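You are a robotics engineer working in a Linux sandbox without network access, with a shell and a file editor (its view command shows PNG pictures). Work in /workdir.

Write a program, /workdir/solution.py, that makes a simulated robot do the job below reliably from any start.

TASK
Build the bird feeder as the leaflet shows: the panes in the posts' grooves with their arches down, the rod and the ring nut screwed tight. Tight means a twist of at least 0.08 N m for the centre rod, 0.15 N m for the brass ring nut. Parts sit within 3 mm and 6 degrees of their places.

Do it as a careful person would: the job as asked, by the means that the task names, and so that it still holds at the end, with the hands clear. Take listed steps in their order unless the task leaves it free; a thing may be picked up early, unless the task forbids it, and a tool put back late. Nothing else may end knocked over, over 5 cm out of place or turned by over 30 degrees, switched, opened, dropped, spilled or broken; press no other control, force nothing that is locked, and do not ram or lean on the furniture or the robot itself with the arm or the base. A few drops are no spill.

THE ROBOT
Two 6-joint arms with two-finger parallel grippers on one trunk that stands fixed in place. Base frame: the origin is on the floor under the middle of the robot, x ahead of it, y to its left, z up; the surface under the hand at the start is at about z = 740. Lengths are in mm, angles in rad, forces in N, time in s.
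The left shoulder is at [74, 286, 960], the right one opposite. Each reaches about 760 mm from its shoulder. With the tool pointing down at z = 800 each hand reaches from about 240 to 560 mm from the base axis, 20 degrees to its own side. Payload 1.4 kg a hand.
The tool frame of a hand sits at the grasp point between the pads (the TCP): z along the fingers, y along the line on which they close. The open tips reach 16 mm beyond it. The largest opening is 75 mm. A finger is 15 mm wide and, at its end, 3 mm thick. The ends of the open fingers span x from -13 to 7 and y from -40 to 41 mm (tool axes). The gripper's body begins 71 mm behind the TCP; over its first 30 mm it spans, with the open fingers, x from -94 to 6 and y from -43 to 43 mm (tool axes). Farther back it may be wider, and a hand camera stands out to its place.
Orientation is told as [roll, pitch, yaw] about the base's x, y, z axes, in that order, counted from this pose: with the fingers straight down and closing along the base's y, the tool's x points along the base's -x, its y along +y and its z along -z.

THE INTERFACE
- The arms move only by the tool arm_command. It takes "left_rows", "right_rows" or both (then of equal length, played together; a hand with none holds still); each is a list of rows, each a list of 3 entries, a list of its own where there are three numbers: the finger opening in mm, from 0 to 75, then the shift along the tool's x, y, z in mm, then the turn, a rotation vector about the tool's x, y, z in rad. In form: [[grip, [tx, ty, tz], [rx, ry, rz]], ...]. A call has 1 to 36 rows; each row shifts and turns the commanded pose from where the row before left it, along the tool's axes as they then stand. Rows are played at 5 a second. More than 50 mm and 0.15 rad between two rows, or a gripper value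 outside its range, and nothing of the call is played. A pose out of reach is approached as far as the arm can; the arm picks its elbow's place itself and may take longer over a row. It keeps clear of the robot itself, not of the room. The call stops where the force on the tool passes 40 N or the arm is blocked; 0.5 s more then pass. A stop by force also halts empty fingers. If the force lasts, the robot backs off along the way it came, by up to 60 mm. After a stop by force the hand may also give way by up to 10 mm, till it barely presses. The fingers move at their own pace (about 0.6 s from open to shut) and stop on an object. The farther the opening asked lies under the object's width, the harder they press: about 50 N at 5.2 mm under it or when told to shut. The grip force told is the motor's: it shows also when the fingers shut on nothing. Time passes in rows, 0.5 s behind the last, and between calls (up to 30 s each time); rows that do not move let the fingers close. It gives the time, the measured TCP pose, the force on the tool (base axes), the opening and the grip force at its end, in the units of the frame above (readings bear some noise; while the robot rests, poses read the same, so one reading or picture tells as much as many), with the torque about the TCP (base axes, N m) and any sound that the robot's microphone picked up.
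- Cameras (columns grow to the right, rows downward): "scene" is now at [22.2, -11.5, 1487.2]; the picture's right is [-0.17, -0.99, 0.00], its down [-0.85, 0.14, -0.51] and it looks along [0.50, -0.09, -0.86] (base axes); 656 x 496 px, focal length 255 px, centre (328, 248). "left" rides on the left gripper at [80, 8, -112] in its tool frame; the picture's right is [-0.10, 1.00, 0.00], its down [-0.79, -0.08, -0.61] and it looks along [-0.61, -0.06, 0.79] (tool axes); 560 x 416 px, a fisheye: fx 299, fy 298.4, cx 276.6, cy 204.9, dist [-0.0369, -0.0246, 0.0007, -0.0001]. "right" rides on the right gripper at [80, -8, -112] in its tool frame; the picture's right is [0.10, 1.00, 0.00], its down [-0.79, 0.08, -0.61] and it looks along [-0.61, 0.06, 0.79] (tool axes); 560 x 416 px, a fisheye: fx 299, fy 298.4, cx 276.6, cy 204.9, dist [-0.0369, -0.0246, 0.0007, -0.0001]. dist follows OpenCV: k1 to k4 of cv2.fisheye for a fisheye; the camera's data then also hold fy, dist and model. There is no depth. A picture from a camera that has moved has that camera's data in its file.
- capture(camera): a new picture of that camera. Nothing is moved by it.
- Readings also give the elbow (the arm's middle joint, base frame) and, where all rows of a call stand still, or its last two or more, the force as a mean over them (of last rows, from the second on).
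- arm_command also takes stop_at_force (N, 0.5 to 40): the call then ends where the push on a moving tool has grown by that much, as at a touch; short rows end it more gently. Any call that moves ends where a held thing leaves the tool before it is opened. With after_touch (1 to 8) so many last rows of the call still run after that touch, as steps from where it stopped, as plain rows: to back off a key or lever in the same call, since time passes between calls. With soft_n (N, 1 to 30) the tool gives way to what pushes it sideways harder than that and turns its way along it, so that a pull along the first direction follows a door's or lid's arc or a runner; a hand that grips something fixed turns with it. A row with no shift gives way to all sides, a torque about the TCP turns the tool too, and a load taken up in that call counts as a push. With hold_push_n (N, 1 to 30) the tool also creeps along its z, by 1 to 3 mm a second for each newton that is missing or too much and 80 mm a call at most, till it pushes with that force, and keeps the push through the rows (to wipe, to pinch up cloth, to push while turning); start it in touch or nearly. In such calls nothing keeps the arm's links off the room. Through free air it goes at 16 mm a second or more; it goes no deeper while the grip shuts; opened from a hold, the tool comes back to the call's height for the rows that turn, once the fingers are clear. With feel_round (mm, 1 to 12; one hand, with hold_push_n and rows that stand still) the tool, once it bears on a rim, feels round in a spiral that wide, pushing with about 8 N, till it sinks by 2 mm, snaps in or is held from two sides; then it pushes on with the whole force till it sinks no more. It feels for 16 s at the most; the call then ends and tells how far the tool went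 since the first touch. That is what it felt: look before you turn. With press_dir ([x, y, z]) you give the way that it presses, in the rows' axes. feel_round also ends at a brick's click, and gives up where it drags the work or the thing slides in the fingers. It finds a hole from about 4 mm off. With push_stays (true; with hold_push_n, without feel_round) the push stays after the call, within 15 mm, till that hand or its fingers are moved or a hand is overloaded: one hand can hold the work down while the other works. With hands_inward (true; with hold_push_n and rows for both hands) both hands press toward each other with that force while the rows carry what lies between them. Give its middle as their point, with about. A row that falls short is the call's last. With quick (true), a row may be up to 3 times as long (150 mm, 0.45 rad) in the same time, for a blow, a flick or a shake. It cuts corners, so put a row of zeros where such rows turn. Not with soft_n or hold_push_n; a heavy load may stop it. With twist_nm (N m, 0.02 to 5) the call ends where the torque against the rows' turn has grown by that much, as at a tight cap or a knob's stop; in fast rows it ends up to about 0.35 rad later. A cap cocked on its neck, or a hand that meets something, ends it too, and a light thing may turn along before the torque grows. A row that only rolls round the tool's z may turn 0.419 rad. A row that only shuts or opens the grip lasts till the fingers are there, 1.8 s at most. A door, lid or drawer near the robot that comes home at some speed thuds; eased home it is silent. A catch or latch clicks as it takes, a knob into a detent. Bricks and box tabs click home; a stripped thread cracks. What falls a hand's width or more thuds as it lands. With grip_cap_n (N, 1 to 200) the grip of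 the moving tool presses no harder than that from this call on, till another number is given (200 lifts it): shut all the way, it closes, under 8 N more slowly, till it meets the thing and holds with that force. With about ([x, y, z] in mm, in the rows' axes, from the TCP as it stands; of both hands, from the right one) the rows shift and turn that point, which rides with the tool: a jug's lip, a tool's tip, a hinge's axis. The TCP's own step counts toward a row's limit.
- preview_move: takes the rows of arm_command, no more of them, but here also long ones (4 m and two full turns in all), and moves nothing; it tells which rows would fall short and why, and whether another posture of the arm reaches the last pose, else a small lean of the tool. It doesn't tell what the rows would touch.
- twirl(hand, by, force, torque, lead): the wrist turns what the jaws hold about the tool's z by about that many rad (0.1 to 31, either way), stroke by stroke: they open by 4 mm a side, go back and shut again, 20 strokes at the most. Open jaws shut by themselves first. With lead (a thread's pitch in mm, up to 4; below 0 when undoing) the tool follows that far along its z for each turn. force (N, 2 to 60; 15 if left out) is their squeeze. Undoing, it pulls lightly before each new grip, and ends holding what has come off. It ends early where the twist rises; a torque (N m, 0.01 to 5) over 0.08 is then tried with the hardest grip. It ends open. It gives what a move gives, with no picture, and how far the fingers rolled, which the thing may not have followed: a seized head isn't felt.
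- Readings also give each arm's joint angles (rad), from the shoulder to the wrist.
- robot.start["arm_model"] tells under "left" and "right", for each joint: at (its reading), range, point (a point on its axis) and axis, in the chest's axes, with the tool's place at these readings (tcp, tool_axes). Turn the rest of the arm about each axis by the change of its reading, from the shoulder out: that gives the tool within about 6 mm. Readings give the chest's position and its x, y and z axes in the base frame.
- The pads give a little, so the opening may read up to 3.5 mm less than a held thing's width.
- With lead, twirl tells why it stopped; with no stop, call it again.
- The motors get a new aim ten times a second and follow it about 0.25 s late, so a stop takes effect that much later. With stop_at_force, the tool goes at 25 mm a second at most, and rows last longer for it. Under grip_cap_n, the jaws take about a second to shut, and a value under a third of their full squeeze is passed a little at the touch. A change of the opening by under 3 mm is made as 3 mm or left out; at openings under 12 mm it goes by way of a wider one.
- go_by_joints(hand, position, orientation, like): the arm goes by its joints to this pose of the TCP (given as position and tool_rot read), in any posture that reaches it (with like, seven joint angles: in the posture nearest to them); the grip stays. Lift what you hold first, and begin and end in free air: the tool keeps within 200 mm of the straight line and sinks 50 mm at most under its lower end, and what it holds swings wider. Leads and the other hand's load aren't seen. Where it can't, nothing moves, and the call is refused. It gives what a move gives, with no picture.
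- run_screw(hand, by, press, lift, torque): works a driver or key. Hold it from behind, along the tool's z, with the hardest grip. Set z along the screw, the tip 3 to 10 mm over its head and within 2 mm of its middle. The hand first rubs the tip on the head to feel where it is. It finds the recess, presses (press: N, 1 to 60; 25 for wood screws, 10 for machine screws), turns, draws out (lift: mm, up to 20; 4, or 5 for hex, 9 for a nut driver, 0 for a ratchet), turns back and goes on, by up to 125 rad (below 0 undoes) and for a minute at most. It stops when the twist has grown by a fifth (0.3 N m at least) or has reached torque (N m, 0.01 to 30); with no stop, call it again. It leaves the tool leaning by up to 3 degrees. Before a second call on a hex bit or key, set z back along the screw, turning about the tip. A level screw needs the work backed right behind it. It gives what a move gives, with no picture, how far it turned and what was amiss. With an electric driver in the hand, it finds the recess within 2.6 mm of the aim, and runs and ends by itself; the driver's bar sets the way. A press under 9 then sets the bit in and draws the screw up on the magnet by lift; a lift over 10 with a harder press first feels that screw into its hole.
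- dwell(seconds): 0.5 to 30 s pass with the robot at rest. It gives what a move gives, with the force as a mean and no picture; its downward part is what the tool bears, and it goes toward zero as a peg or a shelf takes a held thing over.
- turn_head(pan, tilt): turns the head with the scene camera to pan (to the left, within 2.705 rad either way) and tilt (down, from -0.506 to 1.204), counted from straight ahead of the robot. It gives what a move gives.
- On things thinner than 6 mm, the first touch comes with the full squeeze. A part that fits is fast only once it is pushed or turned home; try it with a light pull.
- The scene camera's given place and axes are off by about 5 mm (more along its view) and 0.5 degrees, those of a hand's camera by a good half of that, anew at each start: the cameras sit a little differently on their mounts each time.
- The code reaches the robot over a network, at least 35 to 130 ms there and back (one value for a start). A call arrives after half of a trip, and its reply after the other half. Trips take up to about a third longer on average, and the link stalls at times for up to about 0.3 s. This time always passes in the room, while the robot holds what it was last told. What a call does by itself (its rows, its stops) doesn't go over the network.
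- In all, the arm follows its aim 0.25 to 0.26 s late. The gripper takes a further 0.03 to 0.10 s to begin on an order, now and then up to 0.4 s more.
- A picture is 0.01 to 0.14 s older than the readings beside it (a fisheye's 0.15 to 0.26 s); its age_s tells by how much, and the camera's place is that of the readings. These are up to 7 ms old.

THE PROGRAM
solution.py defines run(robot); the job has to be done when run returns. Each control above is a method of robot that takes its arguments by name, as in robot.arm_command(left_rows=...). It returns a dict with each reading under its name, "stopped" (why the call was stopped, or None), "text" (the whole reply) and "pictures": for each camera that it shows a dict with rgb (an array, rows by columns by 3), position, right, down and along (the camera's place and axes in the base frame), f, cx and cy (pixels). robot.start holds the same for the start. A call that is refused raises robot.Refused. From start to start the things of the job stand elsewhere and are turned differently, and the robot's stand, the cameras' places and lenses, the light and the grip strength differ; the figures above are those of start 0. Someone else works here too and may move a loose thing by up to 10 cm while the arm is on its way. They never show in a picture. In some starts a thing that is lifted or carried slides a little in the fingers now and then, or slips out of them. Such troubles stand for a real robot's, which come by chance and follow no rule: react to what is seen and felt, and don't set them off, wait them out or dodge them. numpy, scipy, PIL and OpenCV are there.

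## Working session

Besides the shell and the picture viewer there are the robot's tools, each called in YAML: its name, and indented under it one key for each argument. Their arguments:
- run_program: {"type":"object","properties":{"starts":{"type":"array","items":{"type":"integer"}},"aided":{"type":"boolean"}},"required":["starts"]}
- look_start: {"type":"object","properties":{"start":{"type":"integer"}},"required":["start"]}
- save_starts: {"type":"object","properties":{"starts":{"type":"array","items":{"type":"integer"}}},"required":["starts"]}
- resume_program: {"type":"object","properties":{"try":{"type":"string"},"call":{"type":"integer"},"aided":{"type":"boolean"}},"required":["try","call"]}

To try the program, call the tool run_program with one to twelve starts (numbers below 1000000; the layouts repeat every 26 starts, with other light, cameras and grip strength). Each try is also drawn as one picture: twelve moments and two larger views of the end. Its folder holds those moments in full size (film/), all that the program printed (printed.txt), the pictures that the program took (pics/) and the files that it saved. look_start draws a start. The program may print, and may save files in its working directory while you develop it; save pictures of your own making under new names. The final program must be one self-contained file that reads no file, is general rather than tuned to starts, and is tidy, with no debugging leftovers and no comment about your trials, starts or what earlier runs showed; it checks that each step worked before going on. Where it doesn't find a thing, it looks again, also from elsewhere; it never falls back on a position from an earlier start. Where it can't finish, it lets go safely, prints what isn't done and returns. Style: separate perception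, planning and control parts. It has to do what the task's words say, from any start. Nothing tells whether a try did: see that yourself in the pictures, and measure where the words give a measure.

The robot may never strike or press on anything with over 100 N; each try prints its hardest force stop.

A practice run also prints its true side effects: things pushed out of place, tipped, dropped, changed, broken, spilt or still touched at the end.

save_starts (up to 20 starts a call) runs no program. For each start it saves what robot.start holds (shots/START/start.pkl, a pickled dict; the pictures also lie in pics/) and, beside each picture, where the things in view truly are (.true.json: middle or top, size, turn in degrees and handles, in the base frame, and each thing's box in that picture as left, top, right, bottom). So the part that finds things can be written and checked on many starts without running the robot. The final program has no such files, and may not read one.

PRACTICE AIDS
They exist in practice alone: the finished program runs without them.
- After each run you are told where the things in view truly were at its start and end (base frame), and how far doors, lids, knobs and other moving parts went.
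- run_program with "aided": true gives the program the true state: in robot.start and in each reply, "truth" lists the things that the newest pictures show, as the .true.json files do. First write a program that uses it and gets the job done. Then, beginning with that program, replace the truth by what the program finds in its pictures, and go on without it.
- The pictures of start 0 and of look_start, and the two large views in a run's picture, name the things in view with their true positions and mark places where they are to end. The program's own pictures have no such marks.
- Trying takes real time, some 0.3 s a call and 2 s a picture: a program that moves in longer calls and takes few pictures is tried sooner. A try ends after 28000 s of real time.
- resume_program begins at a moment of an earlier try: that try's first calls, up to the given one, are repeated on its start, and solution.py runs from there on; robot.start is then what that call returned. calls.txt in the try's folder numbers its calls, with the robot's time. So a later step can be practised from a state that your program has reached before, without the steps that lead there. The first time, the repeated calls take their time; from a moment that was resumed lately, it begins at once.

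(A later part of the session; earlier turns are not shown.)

```bash
cd /workdir; cat src/m_drive.py src/n_skills.py
```

```text
# ======================================================================================================================
# Control: playing paths as rows
# ======================================================================================================================

class Driver:
    """Moves the arms along paths of postures and keeps track of what they were last told."""

    DRAG = vec(3, 5, 2.4, 2.2, 1.5, 1) / 1000

    def __init__(self, robot, world):
        self.robot, self.world = robot, world
        self.aims = {arm: arm.q.copy() for arm in world.arms}
        self.grips = {arm: 75.0 for arm in world.arms}
        self.reply = robot.start

    def _rows(self, arm, postures):
        rows, before = [], self.aims[arm]
        for q in postures:
            for count in itertools.count(1):
                stops = np.linspace(before, q, count + 1)
                tools = arm.forward(stops, nominal=True)
                ways = np.array([offset(a, b) for a, b in zip(tools, tools[1:])])
                if (np.linalg.norm(ways.reshape(-1, 2, 3), axis=2) < (49.5, 0.149)).all():
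                    break
            rows += [(stop, [self.grips[arm], way[:3].tolist(), way[3:].tolist()]) for stop, way in zip(stops[1:], ways)]
            before = q
        return rows

    def play(self, arm, postures, **options):
        """Plays postures, one to a row; raises Trouble if the arm was stopped or could not follow."""
        rows = self._rows(arm, postures)
        for begin in range(0, len(rows), 36):
            stops, part = zip(*rows[begin:begin + 36])
            try:
                load, self.reply = arm.held, self.robot.arm_command(**{arm.name + "_rows": list(part)}, **options)
            except self.robot.Refused as refusal:
                raise Trouble("a move was refused: %s" % refusal) from refusal
            self.world.read(self.reply)
            self.aims[arm] = stops[-1]
            short = re.search("out of reach|would meet[^.\n]*", self.reply["text"])
            cause = self.reply["stopped"] or (short and short.group()) or (load is not arm.held and "it lost its load")
            if cause:
                self.aims[arm] = arm.q.copy()
                raise Trouble("the %s arm stopped: %s" % (arm.name, cause))

    def _finish(self, arm, postures):
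        """Plays a path through free air and comes to rest; what the arm then lags beyond its friction is an offset."""
        lead = self._led(arm, postures, 1.0)[-1] - postures[-1]
        self.play(arm, np.vstack([postures, postures[-1], postures[-1]]))
        self.aims[arm] = arm.q + np.clip(self.aims[arm] - arm.q, lead - 0.6 * self.DRAG, lead + 0.6 * self.DRAG)

    def go(self, arm, goal, without=()):
        """Goes to a posture by a clear route; an arm that is stopped goes a little way back."""
        room = room_for(self.world, arm, without)
        gap = arm.gap if arm.held else max(arm.gap, self.grips[arm])
        legs = plan_route(room, arm, self.aims[arm], goal, gap, load_of(arm))
        rows = np.vstack([paced(arm, postures, np.clip(10 + 2.2 * clear, 12, 46)) for postures, clear in legs])
        try:
            self._finish(arm, rows)
        except Trouble:
            self.play(arm, rows[:travel(rows, arm.q).argmin()][::-1][:4])
            raise

    def _led(self, arm, postures, gain=6.0):
        """Postures to ask for so that the joints, which lag by their friction, go through the given ones."""
        steps = np.diff(np.vstack([arm.q, postures]), axis=0)
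        lead, led = np.clip(self.aims[arm] - arm.q, -self.DRAG, self.DRAG), []
        for q, change in zip(postures, steps):
            lead = np.clip(lead + gain * change, -self.DRAG, self.DRAG)
            led.append(q + lead)
        return np.array(led)

    def follow(self, arm, postures, top, push=None, **options):
        """Goes along a dense path of postures, pushing with some force on what is in the way."""
        rows = self._led(arm, paced(arm, postures, top))
        if push is not None:
            rows += [arm.jacobian(q).T @ np.r_[push / 1000, 0, 0, 0] / arm.STIFFNESS for q in rows]
        self.play(arm, np.vstack([rows, rows[-1]]), **options)

    def glide(self, arm, goal, top=20.0, push=None):
        """Takes the tool straight to a pose."""
        self.follow(arm, straight(arm, arm.tool.world(), goal), top, push)

    def glide_freely(self, arm, goal, top=20.0):
        """Glides through free air; by as much as the arm misses the pose, this move and later ones are put right."""
        for _ in range(2):
            postures = straight(arm, arm.tool.world(), goal)
            self.follow(arm, postures, top)
            self.aims[arm] = self.aims[arm] + 0.7 * (arm.q - postures[-1])
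            if norm((arm.tool.world() - goal)[:3, 3]) < 4:
                return

    def sink(self, arm, tools, wind_up=0.0):
        """Goes through tool poses, one to a row, with each joint led the way it turns as the tool sinks.

        wind_up, one for each row, first sets the joints back, so that all come to the end from that side.
        """
        postures, margins = arm.inverse(tools)
        if margins.min() < -0.01:
            raise Trouble("out of the %s arm's reach" % arm.name)
        sense = np.where(np.linalg.solve(arm.jacobian(postures[-1]), np.r_[-Z, 0, 0, 0]) < -1e-4, -1, 1)
        rows = postures + sense * (self.DRAG - np.reshape(wind_up, (-1, 1)) * (self.DRAG + 0.008))
        self.play(arm, np.vstack([rows, rows[-1]]))

    def grip(self, arm, opening, force=200.0):
        self.grips[arm] = float(np.clip(opening, 0, 75))
        self.play(arm, [self.aims[arm]], grip_cap_n=force)

    def twist(self, arm):
        """The torque that works against a hand that turns clockwise, as seen from above."""
        return self.reply[arm.name + "_moment"][2]

    def turn_head(self, pan, tilt):
        self.world.read(self.robot.turn_head(pan=pan, tilt=tilt))

    def look(self, name):
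        return self.world.view(name, self.robot.capture(camera=name)["pictures"][name])


# ======================================================================================================================
# Control: looking, taking and putting down
# ======================================================================================================================

def posture_for(arm, tool):
    q, margin = arm.inverse(tool)
    if margin < 0:
        raise Trouble("out of the %s arm's reach" % arm.name)
    return q


def backed_off(arm, tool):
    """A pose drawn back along the tool's z, as far as the arm's reach allows."""
    tools = np.array([tool @ shift(0, 0, -back) for back in np.linspace(0, BACK_OFF, 8)])
    within = np.r_[True, arm.inverse(tools[1:])[1] > 0.01, False]
    return tools[within.argmin() - 1]


def dipped(tool, gap):
    """A pose in which fingertips that come near the table all but touch it, and so get under a low thing's middle."""
    height = min(carry(tool @ shift(0, side * gap / 2, 0), FINGERTIP)[:, 2].min() for side in SIDES) - TABLE
    return moved_by(tool, -np.clip(height - 1, 0, 2.5) * Z) if height < 5.5 else tool


class Hands:
    """The skills that move things about."""

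    def __init__(self, robot):
        self.world = World(robot.start)
        self.driver = Driver(robot, self.world)
        self.rng, self.misses = np.random.default_rng(0), collections.Counter()

    def park(self, arm, heading=1.0):
        goal = folded(arm, heading * arm.side)
        if arm.q[0] > goal[0] + 0.05 or np.abs(arm.q - goal)[1:].max() > 0.05:
            self.driver.go(arm, goal)

    def make_room(self, arm):
        """Parks the other arm; if this one bars its way, it goes first."""
        try:
            self.park(self.world.other(arm))
        except Trouble:
            self.park(arm)
            self.park(self.world.other(arm))

    def glance(self, arm):
        """A picture of a hand's camera, and the holders and the base that it shows; they correct the arm's errors."""
        view = self.driver.look(arm.name)
        return view, self.world.take_bearings(view, arm)

    def look_at(self, arm, point, distance, ignoring=(), wish=None, also=()):
        self.driver.go(arm, plan_look(self.world, arm, point, distance, self.rng, wish, ignoring, also))
        return self.glance(arm)

    def look_round(self, arm, thing, distances, steep=False):
        """Looks at a thing from one side after another; yields each view and the marks seen in it."""
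        sights = []

        def wish(postures, sight):
            return travel(postures, arm.q) / 1500 + 0.5 * sight[:, 2] + 4 * steep * np.maximum(sight[:, 2] + 0.65, 0) + sum(
                2 * np.exp(-2 * ((sight - before) ** 2).sum(1)) for before in sights)

        self.make_room(arm)
        for distance in distances:
            aim = thing.middle()
            view, marks = self.look_at(arm, aim, distance, [thing, thing.parent], wish)
            sights.append(unit(aim - view.eye()))
            yield view, marks

    def nearer_arm(self, point):
        return min(self.world.arms, key=lambda arm: norm(point - arm.foot))

    def overviews(self):
        """Yields views of the table from one place after another, each with the middle, reach and grain to search."""
        world = self.world
        for heading, pans in ((1.6, (0.0,)), (0.5, (0.5, -0.5)), (2.3, (0.0,))):
            for arm in world.arms:
                self.park(arm, heading)
            for pan in pans:
                self.driver.turn_head(pan, 1.05)
                yield self.driver.look("scene"), vec(500, 0, TABLE), 1000, 2.5
        for x, y in itertools.product((300, 620), np.linspace(world.sides[0] + 130, world.sides[1] - 130, 5)):
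            point = vec(x, y, TABLE)
            with contextlib.suppress(Trouble):
                self.make_room(self.nearer_arm(point))
                yield self.look_at(self.nearer_arm(point), point, 330, world.things)[0], point, 260, 2.0

    def search(self, kinds):
        """Looks over the table till nothing of some kinds is missing; tells whether that came about."""
        for overview in self.overviews():
            survey(self.world, *overview)
            if not set(kinds) & set(missing(self.world)):
                return True
        return False

    def track_down(self, thing):
        """Looks for a thing that may lie anyhow from more and more sides, till its pose is plain; tells if it was found."""
        world, shots, lead = self.world, [], None
        for distances in ((290, 250), (210, 170, 140), (120, 120, 120)):
            with contextlib.suppress(Trouble):
                distances = np.add(distances, 0.7 * thing.shape.radius)
                for view, _ in self.look_round(self.nearer_arm(thing.middle()), thing, distances, True):
                    shots.append(Shot(world, view, thing))
            lead = recover(world, shots, thing, self.rng) if shots else None
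            if len(shots) > 3 and lead is not None and lead > 20:
                break
        return lead is not None

    def find(self, thing, arm=None):
        """Makes sure where a thing is; one that isn't there any more is forgotten."""
        world, size = self.world, thing.shape.radius
        arm = arm or self.nearer_arm(thing.middle())
        for view, marks in self.look_round(arm, thing, () if thing.astray else (160 + size, 220 + size, 260 + size)):
            if thing in marks or (thing.parent and world.measure(view, thing)) or rediscover(world, view, thing):
                return
        if thing.kind is not BASE:
            if self.track_down(thing):
                return
            world.forget(thing)
        raise Trouble("the %s isn't where it was" % thing.name)

    def inspect(self, things):
        """Looks at the feeder from all round, and gives those of some things that didn't show in their places."""
        shares = {thing: [] for thing in things}
        for arm in self.world.arms:
            with contextlib.suppress(Trouble):
                for view, _ in self.look_round(arm, self.world.base, (290, 290, 290)):
                    for thing in things:
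                        seen = self.world.try_fit(view, thing)
                        shares[thing] += [seen.share * (seen.surprise < 40)] * (seen.count > 25)
        return [thing for thing in things if max(shares[thing], default=1) < 0.5]

    def close_on(self, hold, thing):
        """Brings a hand to a thing, with a last look from close by, and shuts it."""
        world, driver, arm = self.world, self.driver, hold.arm
        driver.grips[arm] = min(hold.width + TAKE_GAP, 75.0)
        driver.go(arm, posture_for(arm, hold.tool(thing, BACK_OFF)))
        view, marks = self.glance(arm)
        if thing not in marks and not world.measure(view, thing, 0.45) and not world.holder(thing):
            self.distrust(thing)
            raise Trouble("the %s wasn't seen in front of the fingers" % thing.name)
        try:
            driver.glide_freely(arm, hold.tool(thing, 0.6 * BACK_OFF))
            tool = hold.tool(thing)
            driver.glide(arm, moved_by(tool, -hold.press * Z) if hold.press else dipped(tool, driver.grips[arm]), 8)
            driver.grip(arm, 0, thing.kind.squeeze)
            if not -5 < arm.gap - hold.width < (10 if hold.rough else 3) or arm.gap < 0.8:
                raise Trouble("the fingers shut to %.0f mm on the %s" % (arm.gap, thing.name))
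        except Trouble:
            self.distrust(thing)
            self.let_go(arm, max(hold.width, arm.gap))
            raise

    def distrust(self, thing):
        """Takes in that a thing was missed; a part that is missed again and again may lie anyhow."""
        self.world.estimate.doubt(thing, (5, 5, 5, 0.03, 0.03, 0.03))
        self.misses[thing] += 1
        thing.astray |= thing.kind in SEATS and self.misses[thing] > 1 and not self.world.holder(thing)

    def let_go(self, arm, width, gap=LEAVE_GAP):
        self.driver.grip(arm, width + gap)
        self.driver.glide(arm, backed_off(arm, arm.tool.world()))

    def check_held(self, arm):
        """Measures how the thing sits in a hand."""
        view, _ = self.glance(arm)
        return self.world.measure_held(view, arm.held)

    def take(self, hold, thing):
        arm = hold.arm
        self.make_room(arm)
        self.close_on(hold, thing)
        self.world.grasped(hold, thing)
        self.driver.glide_freely(arm, moved_by(arm.tool.world(), (thing.depth + LIFT) * Z), 8)
        self.check_held(arm)

    def hand_over(self, giver, posture, hold):
        thing, width = giver.held, giver.gap + 1
        self.make_room(giver)
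        self.driver.go(giver, posture)
        self.close_on(hold, thing)
        giver.held = None
        self.world.grasped(hold, thing)
        self.let_go(giver, width)
        self.check_held(hold.arm)

    def put_down(self, arm, t):
        thing, width = arm.held, arm.gap + 1
        self.make_room(arm)
        self.driver.go(arm, posture_for(arm, moved_by(t, 25 * Z) @ inv(thing.t)))
        self.driver.glide(arm, moved_by(t, -1.5 * Z) @ inv(thing.t), 6)
        arm.held = None
        self.world.lay(thing, t, 2.5, 0.05)
        thing.astray = thing.kind.apart(t, thing.kind.settled(t))[1] > 0.1
        self.let_go(arm, width, 14)

    def rake(self, arm, thing):
        """Draws a thing over the table with the part that an arm holds."""
        world, driver, before = self.world, self.driver, thing.middle()
        cost, start, way = plan_rake(world, Hold(arm, inv(arm.held.t), arm.gap), arm.held, thing, self.rng)
        if not np.isfinite(cost):
            raise Trouble("the %s can't be raked" % thing.name)
        driver.go(arm, posture_for(arm, moved_by(start, 45 * Z)))
        world.measure(self.glance(arm)[0], thing)
        start = moved_by(start, (thing.middle() - before) * (1, 1, 0))
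        driver.glide_freely(arm, moved_by(start, 10 * Z), 8)
        try:
            driver.glide(arm, start, 6)
            driver.glide(arm, moved_by(start, way), 8)
        finally:
            world.lay(thing, moved_by(thing.world(), 0.8 * way), 25.0, 0.5)
        driver.glide(arm, moved_by(start, 0.9 * way + 45 * Z), 8)

    def drag(self, hold, way):
        """Slides the base through some poses; the soft arm is led on by as much as it lags."""
        world, driver, arm, base = self.world, self.driver, hold.arm, self.world.base
        self.make_room(arm)
        self.close_on(hold, base)
        grasp = relative(arm.tool, base)
        postures = arm.inverse(way @ grasp)[0]
        try:
            driver.follow(arm, postures, 8)
            for _ in range(5):
                lag = offset(arm.tool.world() @ inv(grasp), way[-1])
                aim = driver.aims[arm] + 0.8 * (postures[-1] - arm.q)
                if (norm(lag[:2]) < 3 and abs(lag[5]) < 0.02) or arm.room(aim) < 0 or np.abs(aim - arm.q).max() > 0.3:
                    break
                driver.play(arm, np.linspace(driver.aims[arm], aim, 5)[1:])
        finally:
            t = arm.tool.world() @ inv(grasp)
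            world.lay(base, flat(*t[:2, 3], TABLE, yaw_of(t)), 4.0, 0.05)
        driver.play(arm, np.linspace(driver.aims[arm], arm.q, 4)[1:])
        self.let_go(arm, hold.width)
```

```bash
cd /workdir; cat src/p_job.py src/h_lost.py
```

```text
# ======================================================================================================================
# The job
# ======================================================================================================================

class Job:
    """Builds the feeder step by step; a step that goes wrong is thought out anew from what is then known."""

    TRIES = 8

    def __init__(self, robot):
        self.hands = Hands(robot)
        self.world, self.driver, self.rng = self.hands.world, self.hands.driver, self.hands.rng
        self.misfits = 0

    def insist(self, action, *arguments):
        for _ in range(self.TRIES - 1):
            try:
                return action(*arguments)
            except Trouble as trouble:
                print("Trying again:", trouble)
        return action(*arguments)

    def begin(self):
        """Finds the things, and each arm's errors by looking at the base."""
        world = self.world
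        if world.sides is None:
            world.zones = [Node(pose(), None, zone_shape((200, -1000, TABLE), (1400, 1000, 900)), "zone")]
        if not self.hands.search([BASE]):
            raise Trouble("the base is not to be found")
        for arm in world.arms:
            seen = [world.base in marks or rediscover(world, view, world.base)
                    for view, marks in self.hands.look_round(arm, world.base, (280, 240, 170, 170))]
            if sum(seen) < 2:
                raise Trouble("the %s hand's camera doesn't make out the base" % arm.name)
        if missing(world):
            self.hands.search(WANTED)

    def make_sure(self, thing):
        if thing.astray:
            self.hands.find(thing)
        elif self.world.unsure(thing) > 4:
            hold = plan_take(self.world, thing, [], self.rng)
            self.hands.find(thing, hold and hold.arm)

    def empty_hands(self):
        for arm in self.world.arms:
            if arm.held:
                self.hands.put_down(arm, plan_spot(self.world, arm, swept_room(self.world.base.t[None]), self.rng))

    def take(self, thing, seats):
        """Takes a thing up, if it can be done so that it can go on to one of some seats; gives the arm.

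        One that can't be gripped so where it lies is looked at anew if it may lean on something, and is then moved:
        by a rough hold out of a tight place, or with a rake from afar.
        """
        world, hands = self.world, self.hands
        for count in range(5):
            self.make_sure(thing)
            self.empty_hands()
            hold = plan_take(world, thing, seats, self.rng)
            if hold:
                hands.take(hold, thing)
                return hold.arm
            if count == 0 and thing.depth == 0 and still_room(world, [thing]).gaps(thing.shape, thing.world()[None])[0] < 3:
                thing.astray = True
            elif hold := plan_rough_take(world, thing, self.rng):
                hands.take(hold, thing)
                self.empty_hands()
                thing.astray = True
            else:
                self.make_sure(plan_stick(world, thing, self.rng)[0])
                stick, hold = plan_stick(world, thing, self.rng)
                hands.take(hold, stick)
                hands.rake(hold.arm, thing)
        raise Trouble("the %s is out of reach" % thing.name)

    def place_base(self):
        """Clears the way for the base and slides it to where both arms reach all of it."""
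        world = self.world
        site = plan_site(world)
        for _ in range(16):
            error = offset(site, world.base.t)
            if norm(error[:2]) < 6 and abs(error[5]) < 0.07:
                return
            way = plan_slide(world, site)
            things = [arm.held for arm in world.arms if arm.held] or in_the_way(world, way)
            if things:
                arm = world.holder(things[0]) or self.take(things[0], [])
                self.hands.put_down(arm, plan_spot(world, arm, swept_room(way), self.rng))
            else:
                if world.unsure(world.base) > 5:
                    self.hands.find(world.base)
                hold, count = plan_drag(world, way)
                self.hands.drag(hold, way[:count])
                self.hands.find(world.base, hold.arm)
        raise Trouble("the base doesn't get to its place")

    def loose(self, kind):
        """The things of a kind that are still to be built in: one that is held, those far out, then the nearest."""
        world = self.world
        if not any(thing.seat is None for thing in world.of_kind(kind)):
            self.hands.search([kind, *(holder for holder in STOCK if STOCK[holder][0] is kind)])
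        things = [thing for thing in world.of_kind(kind) if thing.seat is None]
        if not things:
            raise Trouble("no %s is to be found" % kind.name)
        return sorted(things, key=lambda thing: (not world.holder(thing), thing.middle()[0] < 690, thing.middle()[0]))

    def bring(self, thing, wanted):
        """Gets a thing into a hand that can put it into a seat, if it can be one of the wanted; gives its Fitter."""
        world, kind = self.world, thing.kind
        for count in range(6):
            arm = world.holder(thing) or self.take(thing, wanted)
            hold, free, over = Hold(arm, inv(thing.t), arm.gap), world.free_seats(kind), None
            for seats in (wanted, free):
                cost, seat, goal = plan_seating(world, arm, seats)
                if np.isfinite(cost):
                    return Fitter(self.hands, arm, seat, goal)
                over = plan_hand_over(world, thing, hold, seating_options(world, world.other(arm), thing, seats), self.rng)
                if over:
                    break
            else:
                wishes = relay_options(world, arm, thing, seating_options(world, arm, thing, free))
                over = plan_hand_over(world, thing, hold, wishes, self.rng)
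            if not over and (kind is PANE or count % 2):
                over = plan_hand_over(world, thing, hold, self.rng.uniform(0, 1, len(kind.grasps)), self.rng)
            if over:
                self.hands.hand_over(arm, *over[1:])
            elif kind is not PANE:
                with contextlib.suppress(Trouble):
                    self.empty_hands()
        raise Trouble("no way to the seat for the " + thing.name)

    def review(self):
        """Sees whether the parts that only stand or lie in their places are still there; others are loose again."""
        world = self.world
        kinds = (CUP, PERCH) + (POST, PANE) * len(world.free_seats(FRAME))
        for thing in self.hands.inspect([thing for thing in world.of_kind(*kinds) if thing.seat is not None]):
            if self.hands.track_down(thing) and not world.sits(thing, thing.seat):
                print("A %s has been knocked out of its place." % thing.name)
                thing.seat = None

    def settle(self):
        """Finds what has gone astray. What fell into a seat may stay there; what fell near the feeder may have hit it."""
        world = self.world
        for thing in [thing for thing in world.things if thing.astray]:
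            self.hands.find(thing)
            if not thing.kind.thread:
                thing.seat = next((seat for seat in world.free_seats(thing.kind) if world.sits(thing, seat)), None)
        if any(norm((knock - world.base.middle())[:2]) < 220 for knock in world.knocks):
            self.review()
        world.knocks.clear()

    def due(self):
        """The kinds that are still to be built in, in the leaflet's order."""
        return [kind for kind in SEATS if self.world.free_seats(kind)]

    def advance(self):
        """Builds the next thing in, or first takes one away that lies in the way."""
        self.settle()
        for kind in self.due()[:1]:
            things = self.loose(kind)
            strewn = litter(self.world, things[0])
            if len(strewn) > 1 or set(strewn) - set(things):
                self.take(next((thing for thing in strewn if plan_take(self.world, thing, [], self.rng)), strewn[0]), [])
                self.empty_hands()
            else:
                self.install(sorted(things, key=lambda thing: thing not in strewn))

    def fit(self, fitter):
        """Lowers a thing into its seat; if that fails time and again, something on the feeder may be amiss."""
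        try:
            fitter.approach()
            fitter.lower()
            self.misfits = 0
        except Trouble:
            self.misfits += 1
            if self.misfits % 2 == 0:
                self.world.knocks.append(self.world.base.middle())
            fitter.withdraw()
            raise

    def install(self, things):
        """Builds the first of some like things in."""
        world, thing, kind = self.world, things[0], things[0].kind
        seats, screwer = world.free_seats(kind), Screwer(self.hands, thing)
        if not (kind.thread and screwer.on_thread()):
            wanted = [plan_pairing(world, things, seats)] if len(seats) > 1 and not world.holder(thing) else seats
            fitter = self.bring(thing, wanted)
            self.fit(fitter)
            if not kind.thread:
                return fitter.leave()
            screwer.start(fitter.place(fitter.height()))
        screwer.tighten()

    def build(self):
        self.insist(self.begin)
        self.insist(self.place_base)
        for _ in range(2 * sum(map(len, SEATS.values()))):
            if self.due():
                self.insist(self.advance)
        if self.due():
            raise Trouble("the parts don't stay in their places")

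    def clear_hands(self):
        """Puts down what is still held, and takes the hands away from the work."""
        self.empty_hands()
        for arm in self.world.arms:
            self.hands.park(arm)

    def undone(self):
        return ["%d x %s" % (len(self.world.free_seats(kind)), kind.name) for kind in self.due()]


def run(robot):
    job = Job(robot)
    try:
        job.build()
    except Trouble as trouble:
        print("Stopped: %s. Not built in: %s." % (trouble, ", ".join(job.undone())))
    else:
        print("The bird feeder is built.")
    try:
        job.insist(job.clear_hands)
    except Trouble as trouble:
        print("The hands could not be taken clear:", trouble)


# ======================================================================================================================
# Perception: finding a thing in any pose, from several views
# ======================================================================================================================

class Shot(Patches):
    """A view kept as it was taken, with the spots of a thing's colour that nothing known accounts for.

    Shiny things take on other colours; their spots are those that look like neither the table nor wood.
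    """

    CELL, FAR, UNSEEN = 2, 10.0, 0.3
    ON_WOOD = {**COLOURS, "red": (-43, -5, 0.33, 9, -9, 9), "copper": (-53, -10, 0.55, 9, -9, 9),
               "brass": (-105, -66, 0.5, 9, -9, 9)}
    BACKGROUND = {"table": (-236, -195, 0.13, 0.39, -9, 9), "wood": (-82, -25, 0.17, 9, -9, 9),
                  "shade": (-270, 90, 0, 0.39, -9, -1.2)}

    def __init__(self, world, view, thing):
        pixels = np.stack(np.meshgrid(*(np.arange(0, n, self.CELL) for n in view.size)), -1)
        super().__init__(world, view, view.on_level(pixels, TABLE))
        colour, x, y = thing.shape.colour, self.points[..., 0], self.points[..., 1]
        others = [other for other in world.things if other is not thing and (other.shape.colour != "wood" or colour == "wood")]
        self.hide([(zone, 0) for zone in world.zones[2:]] + [(each, min(world.unsure(each, view.node), 6)) for each in others])
        self.seen &= (y > world.sides[0] + 8) & (y < world.sides[1] - 8) & (x > 0) & (x < 850)
        if colour in ("steel", "blue"):
            mask = self.seen & ~np.any([self.mask(name, self.BACKGROUND) for name in self.BACKGROUND], 0)
            mask = cv2.morphologyEx(mask.view(np.uint8), cv2.MORPH_OPEN, disc(1))
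        else:
            mask = self.mask(colour, self.ON_WOOD)
        self.spots = pixels[mask > 0].astype(float)
        self.misses = self.CELL * np.minimum(cv2.distanceTransform(1 - mask, cv2.DIST_L2, 3), self.FAR / self.CELL)
        self.misses[~self.seen] *= self.UNSEEN
        self.view = copy.copy(view)
        self.view.node = Node(view.node.world())
        self.blinds = [Node(node.world(), None, node.shape) for node in world.blinds() if node is not thing]

    def miss(self, pixels):
        """How far some places in the picture are from the spots; what is out of sight counts for less."""
        column, row = np.moveaxis(np.clip(pixels + 1, 0, self.view.size - 1).astype(int) // self.CELL, -1, 0)
        return self.misses[row, column]


class Silhouettes:
    """Finds the poses of a kind of thing whose silhouettes best cover the spots of several shots, and nothing else."""

    def __init__(self, shots, kind, rng):
        self.shots, self.kind, self.rng, self.samples, clouds = shots, kind, rng, [], []
        self.beads, self.spacing = spread_out(kind.shape.beads[:, :3], 80)
        for shot in shots:
            spots = rng.permutation(shot.spots)[:400]
            points = shot.view.on_level(spots[:, None], TABLE + np.arange(2, TIP + 50, 4)[:, None])
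            costs = sum(other.miss(other.view.project(points)) for other in shots) + rng.uniform(0, 1, points.shape[:2])
            weights = np.exp(-costs.min(1) / 4) * len(shot.spots) / max(len(spots), 1)
            clouds.append(np.c_[points[np.arange(len(spots)), costs.argmin(1)], weights])
            self.samples.append((spots[self.draw(weights, 50)] if len(spots) else np.zeros((1, 2)), weights.sum()))
        self.cloud = np.vstack(clouds)

    def draw(self, weights, count):
        return self.rng.choice(len(weights), count, p=weights / weights.sum())

    def costs(self, poses):
        points = self.beads @ poses[:, :3, :3].transpose(0, 2, 1) + poses[:, None, :3, 3]
        costs, most = np.maximum(TABLE - points[..., 2].min(1) - 1, 0), max(amount for _, amount in self.samples)
        for shot, (spots, amount) in zip(self.shots, self.samples):
            pixels, spots = shot.view.project(points).astype(np.float32), spots.astype(np.float32)
            squares = ((pixels ** 2).sum(2, keepdims=True) - 2 * pixels @ spots.T).min(1) + (spots ** 2).sum(1)
            slack = 0.7 * self.spacing * shot.view.focal[0] / np.linalg.norm(points.mean(1) - shot.eye, axis=1)
            bare = np.clip(np.sqrt(np.abs(squares)) - slack[:, None], 0, Shot.FAR).mean(1)
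            costs += shot.miss(pixels).mean(1) + bare * amount / (amount + 0.2 * most + 1e-9)
        return costs

    def guesses(self, count):
        """Poses round the clusters of the cloud: a half turned anyhow, the others upright or at rest."""
        shape, points, weights = self.kind.shape, self.cloud[:, :3], self.cloud[:, 3]
        middles = points[self.draw(weights, count)]
        for share in (1.0, 0.5):
            near = (cdist(middles, points) < 1.2 * shape.radius) * weights + 1e-12
            middles += (near @ points / near.sum(1, keepdims=True) - middles) * (self.rng.random((count, 1)) < share)
        poses = self.rng.choice(spins(72), count) @ self.rng.choice(self.kind.stances, count)
        poses[::2, :3, :3] = Rotation.from_quat(self.rng.normal(size=(len(poses[::2]), 4))).as_matrix()
        poses[:, :3, 3] = middles - poses[:, :3, :3] @ self.beads.mean(0)
        return poses

    def best(self):
        """The best poses that differ, by trying ever smaller changes on ever fewer."""
        if not len(self.cloud):
            return []
        middle, poses = self.beads.mean(0), self.guesses(3000)
        levers = np.sqrt((cross((self.beads - middle)[:, None], np.eye(3)) ** 2).sum(2).mean(0))
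        costs = self.costs(poses)
        for count, size in zip(np.geomspace(80, 8, 24).astype(int), np.geomspace(6, 0.6, 24)):
            poses = poses[self.distinct(poses, costs, count, 4 + size)]
            changes = self.rng.normal(0, size, (len(poses), 1000 // count, 6))
            changes *= self.rng.random(changes.shape) < 0.6
            changes[:, 0] = 0
            trials = moved_by(turned_by(poses[:, None], changes[..., 3:] / levers, middle), changes[..., :3])
            costs = self.costs(trials.reshape(-1, 4, 4)).reshape(trials.shape[:2])
            poses, costs = trials[np.arange(len(poses)), costs.argmin(1)], costs.min(1)
        return [poses[i] for i in self.distinct(poses, costs, 4, 3) if costs[i] < costs.min() + 4]

    def distinct(self, poses, costs, count, apart):
        """The cheapest of some poses, without those that fill the same space as a cheaper one."""
        chosen, filled = [], []
        for i in np.argsort(costs):
            points = carry(poses[i], self.beads)
            if all(cdist(points[:12], other).min(1).max() > apart + 0.5 * self.spacing for other in filled):
                chosen.append(i)
                filled.append(points)
            if len(chosen) == count:
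                break
        return chosen


def spread_out(points, count):
    """So many of some points that lie far apart, the farthest first, and how far apart the last ones are."""
    chosen, gaps = [], np.linalg.norm(points - points.mean(0), axis=1)
    while len(chosen) < count and gaps.max() > 0:
        chosen.append(points[gaps.argmax()])
        spacing, gaps = gaps.max(), np.minimum(gaps if len(chosen) > 1 else np.inf, cdist(points, chosen[-1:])[:, 0])
    return np.array(chosen), spacing


def fit_in_shots(shots, shape, t):
    """Fits a shape to the edges in several shots: how much they speak for it, the share of its edges seen, the pose."""
    double = Node(t, None, shape)
    weight = np.diag(vec(3, 3, 3, *[min(5 / shape.radius, 0.2)] * 2, 0.15) ** -2.0)
    for reach in (9, 6, 4, 3, 2):
        traces = [Trace(shot.view, double, shot.blinds + [double]) for shot in shots]
        for trace in traces:
            trace.search(reach)
        adjust(traces, Belief(double, np.linalg.inv(weight)), max(reach, 1.3), 3)
    hits, count = sum(trace.hits().sum() for trace in traces), sum(len(trace.points) for trace in traces)
    return hits - count / 2 + 50 * sum(trace.fair_share() for trace in traces), hits / (count + 20), double.t


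def likely_poses(world, shots, thing, rng):
    """The poses that suit several shots best and in which a thing rests on something: [(merit, share seen, pose)].

    The frame and the washer are the same either way up.
    """
    kind, room = thing.kind, still_room(world, [thing])
    places = [holder.world() @ t for t, holder in niches(world, thing, 300)]

    def trial(start):
        reverse = kind in (FRAME, WASHER) and start[2, 2] < 0
        merit, share, t = fit_in_shots(shots, kind.shape, start @ kind.twins[1] if reverse else start)
        housed = any(np.less(kind.apart(place, t), (12, 0.3)).all() for place in places)
        gap = 0 if housed else room.gaps_over_table(kind.shape, t[None])[0]
        return merit - 5 * outlines.costs(t[None])[0] - 8 * max(abs(gap + 2) - 4, 0) + 3 * t[2, 2], share, t

    outlines = Silhouettes(shots, kind, rng)
    trials = [trial(start) for t in outlines.best() for start in (t, kind.settled(t))]
    trials += [trial(t) for t in [thing.world()] + places]
    best = max(trials, key=first)
    if best[1] > 0.25:
        trials += [trial(best[2] @ twin) for twin in kind.twins]
    return sorted(trials, key=first, reverse=True)


def take_to_lie(world, thing, t):
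    """Takes a thing to be at a pose that was found for it: in a niche, at rest on the table, or lying anyhow."""
    kind, room, level = thing.kind, still_room(world, [thing]), thing.kind.settled(t)
    thing.t, thing.parent, thing.astray = t, None, False
    for place, holder in niches(world, thing, 10):
        if np.less(kind.apart(holder.world() @ place, t), (3, 0.1)).all():
            return put(world, thing, place, holder, 0)
    level = shift(0, 0, TABLE) @ kind.resting(level)
    if np.less(kind.apart(level, t), (4, 0.1)).all():
        world.lay(thing, level, 1.5, 0.02)
    else:
        world.estimate.doubt(thing, (1.5, 1.5, 1.5, 0.02, 0.02, 0.03), True, pose(kind.shape.middle))
    rises = np.arange(0, 45, 4)
    thing.depth = rises[np.argmax(np.minimum(room.gaps(kind.shape, moved_by(thing.t, np.outer(rises, Z))), 3))]


def recover(world, shots, thing, rng):
    """Takes a thing to be where several shots show it, if they do; gives the lead of that pose over others, or None."""
    trials = likely_poses(world, shots, thing, rng)
    if trials[0][1] < 0.38:
        return None
    merit, _, t = trials[0]
    take_to_lie(world, thing, t)
    return merit - max([other for other, _, each in trials if np.greater(thing.kind.apart(t, each), (6, 0.3)).any()],
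                       default=0)
```

```bash
cd /workdir; cat src/g_find.py; cat src/c_robot.py
```

```text
# ======================================================================================================================
# Perception: finding things by colour and silhouette
# ======================================================================================================================

# For each colour: the range of hue (degrees), of saturation, and of brightness against the table's.
COLOURS = {"red": (-47, -10, 0.27, 9, -9, 9), "copper": (-52, -20, 0.35, 9, -9, 9), "wood": (-71, -47, 0.22, 9, -9, 9),
           "yellow": (-100, -70, 0.5, 9, -9, 9), "brass": (-105, -66, 0.25, 9, -9, 9),
           "green": (-178, -120, 0.17, 9, -9, 0.1), "glass": (-195, -110, 0.12, 9, 0.08, 9),
           "blue": (-240, -205, 0.36, 9, -9, 0), "table": (-245, -195, 0.13, 0.33, -0.8, 0.3),
           "steel": (-270, 90, 0, 0.11, -0.6, 9), "paper": (-270, 90, 0, 0.14, 0.15, 9)}


class Patches:
    """What a view shows towards a grid of points, past the robot: which of them are in sight, and their colours."""

    def __init__(self, world, view, points):
        self.points, self.eye, pixels = points, view.eye(), view.project(points)
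        self.seen = view.inside(pixels, 2)
        self.hide([(node, 15.0 * (node.name == "arm")) for node in world.blinds() if node not in world.things])
        r, g, b = np.moveaxis(np.log(view.sample(pixels) + 8), -1, 0)
        tones, usual = np.stack([r - g, b - g, g], -1), vec(-0.17, 0.13, 5.0)
        table = self.seen & (np.abs(tones - usual) < (0.13, 0.11, 0.4)).all(-1)
        if table.sum() > 0.1 * self.seen.sum() + 50:
            tones += usual - np.median(tones[table], 0)
        self.hue = (np.degrees(np.arctan2(tones[..., 1], tones[..., 0])) + 270) % 360 - 270
        self.saturation, self.light = np.hypot(tones[..., 0], tones[..., 1]), tones[..., 2] - usual[2]

    def hide(self, blinds):
        """Takes out of sight what lies behind some nodes, each given with a margin."""
        coarse = self.points[::3, ::3]
        hidden = np.zeros(coarse.shape[:2], np.uint8)
        for node, margin in blinds:
            back = inv(node.world())
            eye, points = carry(back, self.eye), carry(back, coarse.reshape(-1, 3))
            if in_front(node.shape, eye, points):
                hidden |= node.shape.hides(eye, points, max(margin, 0.5 + 0.012 * norm(eye))).reshape(hidden.shape)
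        hidden = cv2.dilate(np.kron(hidden, np.ones((3, 3), np.uint8)), np.ones((3, 3), np.uint8))
        self.seen &= hidden[:self.seen.shape[0], :self.seen.shape[1]] == 0

    def mask(self, colour, ranges=COLOURS):
        mask = self.seen.copy()
        for values, (low, high) in zip((self.hue, self.saturation, self.light), np.reshape(ranges[colour], (3, 2))):
            mask &= (values >= low) & (values <= high)
        return mask.astype(np.uint8)


class Ground(Patches):
    """A view laid out on the table's plane, in square cells."""

    def __init__(self, world, view, low, high, cell):
        self.low, self.cell = np.asarray(low, float), cell
        x, y = np.meshgrid(np.arange(low[0], high[0], cell), np.arange(low[1], high[1], cell))
        super().__init__(world, view, np.stack([x, y, np.full_like(x, TABLE)], -1))

    def _outlines(self, shape, t):
        """The convex outlines, in cells, that a shape's solids cover."""
        outlines = []
        for _, corners, _ in shape.solids:
            sight = carry(t, corners) - self.eye
            cast = self.eye[:2] + sight[:, :2] * (TABLE - self.eye[2]) / np.minimum(sight[:, 2:], -20)
            outlines.append(cv2.convexHull(((cast - self.low) / self.cell).astype(np.float32))[:, 0])
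        return outlines

    @staticmethod
    def _paint(outlines, origin, size):
        image = np.zeros(size[::-1], np.uint8)
        for outline in outlines:
            cv2.fillConvexPoly(image, np.rint(8 * (outline - origin)).astype(np.int32), 1, cv2.LINE_8, 3)
        return image

    def cover(self, node, margin=3.0):
        """Takes the cells out of sight that a known thing covers; on wood, what has a vivid colour still shows."""
        covered = self._paint(self._outlines(node.shape, node.world()), 0, self.seen.shape[::-1])
        covered = cv2.dilate(covered, disc(margin / self.cell)) > 0
        if node.shape.colour == "wood":
            covered &= (self.mask("green") | self.mask("blue")) == 0
        self.seen &= ~covered

    def match(self, mask, shape, t, reach):
        """The best overlap of a shape's silhouette with a mask, within reach of pose t: (score, pose)."""
        outlines = self._outlines(shape, t)
        ring = max(2, round(5 / self.cell))
        origin = np.floor(np.vstack(outlines).min(0)).astype(int) - ring
        size = np.ceil(np.vstack(outlines).max(0)).astype(int) + ring + 1 - origin
        if size.max() > 400:
            return 0.0, t
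        inner = self._paint(outlines, origin, tuple(size))
        border = cv2.dilate(inner, disc(ring)) - inner
        reach = np.ceil(np.divide(reach, self.cell)).astype(int) * np.ones(2, int)
        move = np.c_[np.eye(2), reach - origin]
        colour, seen = (cv2.warpAffine(image, move, tuple(size + 2 * reach), flags=cv2.INTER_NEAREST)
                        for image in (mask, self.seen.view(np.uint8)))
        hit, spill, shown = (cv2.matchTemplate(image, kernel, cv2.TM_CCORR)
                             for image, kernel in ((colour, inner), (colour, border), (seen, inner)))
        score = hit / (0.6 * shown + 0.4 * inner.sum() + spill)
        row, column = np.unravel_index(score.argmax(), score.shape)
        return float(score.max()), shift(*(vec(column, row) - reach) * self.cell, 0) @ t

    def locate(self, shape, rests):
        """The poses at which a shape best explains the patches of its colour: [(score, pose)], the best first.

        Each rest is a pose of the shape over the table's origin, and the turn after which it looks the same.
        """
        mask = self.mask(shape.colour)
        count, labels, boxes, _ = cv2.connectedComponentsWithStats(cv2.dilate(mask, disc(6 / self.cell)))
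        least = 0.15 * ConvexHull(carry(rests[0][0], shape.solids[0][1])[:, :2]).volume / self.cell ** 2
        found = []
        for label in np.flatnonzero(np.bincount(labels[mask > 0], minlength=count) > max(least, 6)):
            middle = np.r_[self.low + (boxes[label, :2] + boxes[label, 2:4] / 2) * self.cell, TABLE]
            reach = boxes[label, 2:4] * self.cell / 2
            for rest, period in rests:
                height = carry(rest, shape.middle)[2]
                spot = middle + (self.eye - middle) * height / (self.eye[2] - TABLE) - carry(rest, shape.middle)
                pivot = spot + carry(rest, shape.middle)
                yaws = np.arange(0, period, 0.2) if period else [0]
                score, t = max((self.match(mask, shape, spun(pose(spot) @ rest, pivot, yaw), reach) for yaw in yaws),
                               key=first)
                for yaws in ((-0.07, 0, 0.07), (-0.025, 0, 0.025)):
                    score, t = max((self.match(mask, shape, spun(t, carry(t, shape.middle), yaw), 12)
                                    for yaw in (yaws if period else [0])), key=first)
                found.append((score * (1 if rest is rests[0][0] else 0.85), t))
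        return sorted(found, key=first, reverse=True)

    def table_sides(self):
        """Between which values of y the table lies."""
        band = (self.points[0, :, 0] > 200) & (self.points[0, :, 0] < 650)
        share = self.mask("table")[:, band].sum(1) / (self.seen[:, band].sum(1) + 10)
        on = np.flatnonzero(cv2.blur(share[:, None], (1, 5))[:, 0] > 0.3)
        return self.points[on[[0, -1]], 0, 1] if len(on) else self.points[[0, -1], 0, 1]

    def leaflet(self, sides):
        """The ends of the lower edge of the sheet that stands on the table, if there is one."""
        x, y = self.points[..., 0], self.points[..., 1]
        paper = self.mask("paper") & (x > 450) & (x < 900) & (y > sides[0] + 20) & (y < sides[1] - 20)
        paper = cv2.morphologyEx(paper, cv2.MORPH_CLOSE, disc(10 / self.cell))
        paper = cv2.morphologyEx(paper, cv2.MORPH_OPEN, disc(10 / self.cell))
        _, labels, boxes, _ = cv2.connectedComponentsWithStats(paper)
        if len(boxes) < 2 or boxes[1:, 4].max() * self.cell ** 2 < 8000:
            return None
        sheet = self.points[labels == 1 + boxes[1:, 4].argmax()]
        foot = sheet[sheet[:, 0] < sheet[:, 0].min() + 60]
        return foot[:, 0].min(), foot[:, 1].min(), foot[:, 1].max()


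def disc(radius):
    return cv2.getStructuringElement(cv2.MORPH_ELLIPSE, (2 * round(radius) + 1,) * 2)


def first(pair):
    return pair[0]


def mark_bounds(world, ground):
    """Notes the table's sides, and as zones to keep out of: the neighbouring tables and the leaflet."""
    world.sides = ground.table_sides()
    boxes = [((300, world.sides[0] - 30, TABLE), (1200, -1500, 950)), ((300, world.sides[1] + 30, TABLE), (1200, 1500, 950))]
    leaflet = ground.leaflet(world.sides)
    if leaflet:
        boxes.append(((leaflet[0] - 5, leaflet[1] - 10, TABLE), (leaflet[0] + 200, leaflet[2] + 10, 1060)))
    world.zones = [Node(pose(), None, zone_shape(*box), "zone") for box in boxes]


def unexplained(world, view, middle, reach, cell, sought=None):
    """The part of the table round a point that a view shows, without what is known to be there."""
    low, high = np.maximum(middle[:2] - reach, (150, -900)), np.minimum(middle[:2] + reach, (900, 1000))
    ground = Ground(world, view, low, high, cell)
    if world.sides is None:
        mark_bounds(world, ground)
    x, y = ground.points[..., 0], ground.points[..., 1]
    ground.seen &= (y > world.sides[0] - 40) & (y < world.sides[1] - 8)
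    for zone in world.zones[2:]:
        ground.seen &= (x < zone.shape.low[0] + 5) | (y < zone.shape.low[1])
    for thing in world.things:
        if sought is None or not thing.hangs_on(sought):
            ground.cover(thing, 6)
    return ground


def candidates(world, ground, kind):
    """Where a thing of some kind may be, by its silhouette: [(score, pose, holder or None)], the best first."""
    if kind in (POST_RACK, PANE_RACK):
        part, _, places = STOCK[kind]
        found = [(score, t, None) for score, t in ground.locate(joined_shape(part.shape, places), [(pose(), PI)])]
    else:
        found = [(score, t, None) for score, t in ground.locate(kind.shape, kind.rests)]
    if kind is PERCH:
        for block, slot in itertools.product(world.of_kind(PERCH_BLOCK), PERCH_SLOTS):
            found.append((ground.match(ground.mask("green"), kind.shape, block.world() @ slot, 8)[0] + 0.1, slot, block))

    def refutals(t, holder):
        middle = carry(Node(t, holder).world(), kind.shape.middle)
        return sum(other is kind and norm(middle - where) < 25 for other, where in world.refuted)

    found = [(score - 0.25 * refutals(t, holder), t, holder) for score, t, holder in found]
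    return sorted((each for each in found if each[0] > 0.3), key=first, reverse=True)


def niches(world, thing, reach):
    """The free places near a thing, in holders or on the base, that are made for its kind: [(pose, holder)]."""
    places = [(seat, world.base) for seat in SEATS.get(thing.kind, ()) if world.of_kind(BASE)]
    places += [(t, holder) for holder in world.of_kind(*STOCK) if STOCK[holder.kind][0] is thing.kind
               for t in STOCK[holder.kind][2]]
    taken = [other.world()[:3, 3] for other in world.of_kind(thing.kind) if other is not thing]
    return [(t, holder) for t, holder in places for at in [(holder.world() @ t)[:3, 3]]
            if norm((at - thing.middle())[:2]) < reach and all(norm(at - other) > 15 for other in taken)]


def put(world, thing, t, holder, spread):
    """Takes a thing to be at a candidate's place."""
    if holder:
        world.stand(thing, holder, t, STOCK[holder.kind][1] if holder.kind in STOCK else thing.kind.entry)
    else:
        world.lay(thing, t, spread, 0.01 + 4 / max(thing.shape.radius, 20))


WANTED = {POST_RACK: 1, PANE_RACK: 1, BASE: 1, PERCH_BLOCK: 1, FRAME: 1, ROD_BLOCK: 1, ROOF: 1, CONE: 1, PERCH: 4,
          CUP: 2, WASHER: 1, NUT: 1, ROD: 1, POST: 4, PANE: 4}


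def missing(world):
    """The kinds of which too few are known; what comes in a holder counts only once that is known."""
    awaited = [STOCK[holder][0] for holder in STOCK if not world.of_kind(holder)]
    return [kind for kind, count in WANTED.items() if len(world.of_kind(kind)) < count and kind not in awaited]


def survey(world, view, middle, reach, cell):
    """Adds the missing things that a view shows round a point."""
    ground = unexplained(world, view, middle, reach, cell)
    for kind in missing(world):
        while kind in missing(world):
            found = candidates(world, ground, kind)
            if not found:
                break
            _, t, holder = found[0]
            if kind in STOCK:
                t = flat(*t[:3, 3], wrap(yaw_of(t), 2 * PI / kind.folds))
            added = [Thing(kind, t)]
            put(world, added[0], t, holder, 4 * cell)
            added[0].astray = kind in SEATS and any(kind is other for other, _ in world.refuted)
            if kind in STOCK:
                part, depth, places = STOCK[kind]
                for place in places:
                    added.append(Thing(part, place))
                    world.stand(added[-1], added[0], place, depth)
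            world.things += added
            if kind.shape.radius > 70:
                world.measure(view, added[0])
            for thing in added:
                ground.cover(thing, 8)


def rediscover(world, view, thing):
    """Looks for a thing round where it was thought to be; tells whether it was found, and takes in where."""
    was, trials = thing.middle(), []
    ground = unexplained(world, view, was, 130 + thing.shape.radius, 1.5 + thing.shape.radius / 150, thing)
    others = [node for node in world.blinds() if not node.hangs_on(thing)]
    for score, t, holder in candidates(world, ground, thing.kind)[:4] + [(0.6, *niche) for niche in niches(world, thing, 90)]:
        t = min(t @ thing.kind.spins, key=lambda each: norm(offset(thing.t, each)[3:]))
        double = Node(t, holder, thing.shape)
        belief = Belief(double, np.diag(vec(4, 4, 4, 0.05, 0.05, 0.05) ** 2))
        share = fit(view, double, belief, others + [double], (7, 5, 3, 2)).share()
        if share > 0.45:
            trials.append((score + share - norm(carry(double.world(), thing.shape.middle) - was) / 500, t, double))
    if not trials:
        return False
    _, t, double = max(trials, key=first)
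    if thing.parent is double.parent and world.try_fit(view, thing, start=double.t).surprise < 12:
        if world.measure(view, thing, 0.45, start=double.t):
            return True
    put(world, thing, t, double.parent, 20.0)
    return world.measure(view, thing, 0.45, start=double.t)


FINGERTIP = ((-4.5, 0, 16), (7, 0, 16))


def finger_shape(side):
    """A finger, with its pad in the plane y = 0."""
    s = Shape("dark")
    sections = [(16, -4.5, 2.5), (-14.5, -29, 6.7), (-51.6, -58, 22.2), (-62, -90, 22.5)]
    for grain, pair in zip((4, 8, 12), zip(sections, sections[1:])):
        s.grain = grain
        s.solid([(x, side * y, z) for z, back, thick in pair for x in (back, 7) for y in (0, thick)])
    outer = [(7, side * 1.6, 14), (7, side * 6.7, -14.5), (7, side * 22.2, -51.6)]
    inner = [(-4.5, 0, 16), (-26.4, side * 0.4, -10), (-40, side * 0.7, -30)]
    for a, b in zip(outer, outer[1:]):
        s.line(a, b, X, side * Y + 0.2 * Z, SKIN, 3)
    for a, b in zip(inner, inner[1:]):
        s.line(a, b, -side * Y, Z - X, SKIN, 3)
    return s.done()


def gripper_shape():
    s = Shape("dark", 11)
    s.box((-94, -43, -98), (7, 43, -62))
    s.grain = 18
    s.cone(shift(-44, 0, 0), -200, 30, -98, 30, None)
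    return s.done()


def camera_shape(side):
    """A hand camera's case and bracket, in the tool's frame."""
    s = Shape("dark", 10)
    case = pose((82, side * 8, -114.5), rot(Y * -0.66))
    s.solid(carry(case, list(itertools.product((-12, 12), (-12, 12), (-22, 0)))))
    s.solid([(x, y + dy, z + dz) for x, y, z in ((-16, 0, -124), (85, side * 8, -124))
             for dy in (-6, 6) for dz in (-6, 6)])
    return s.done()


def limb_shape(*rods):
    """A link of an arm, made of round rods, each given by its two ends and its radius."""
    s = Shape("dark", 26)
    for a, b, radius in rods:
        s.cone(pose(a, rotation_onto(Z, vec(*b) - a)), 0, radius, norm(vec(*b) - a), radius, None)
    return s.done()


def plate_shape():
    """The plate that the arms stand on, with their feet."""
    s = Shape("dark")
    s.box((-200, -440, 787), (172, 440, 860))
    for side in (-1, 1):
        s.cone(shift(60, side * 300, 0), 857, 50, 900, 50, None)
    return s.done()
```

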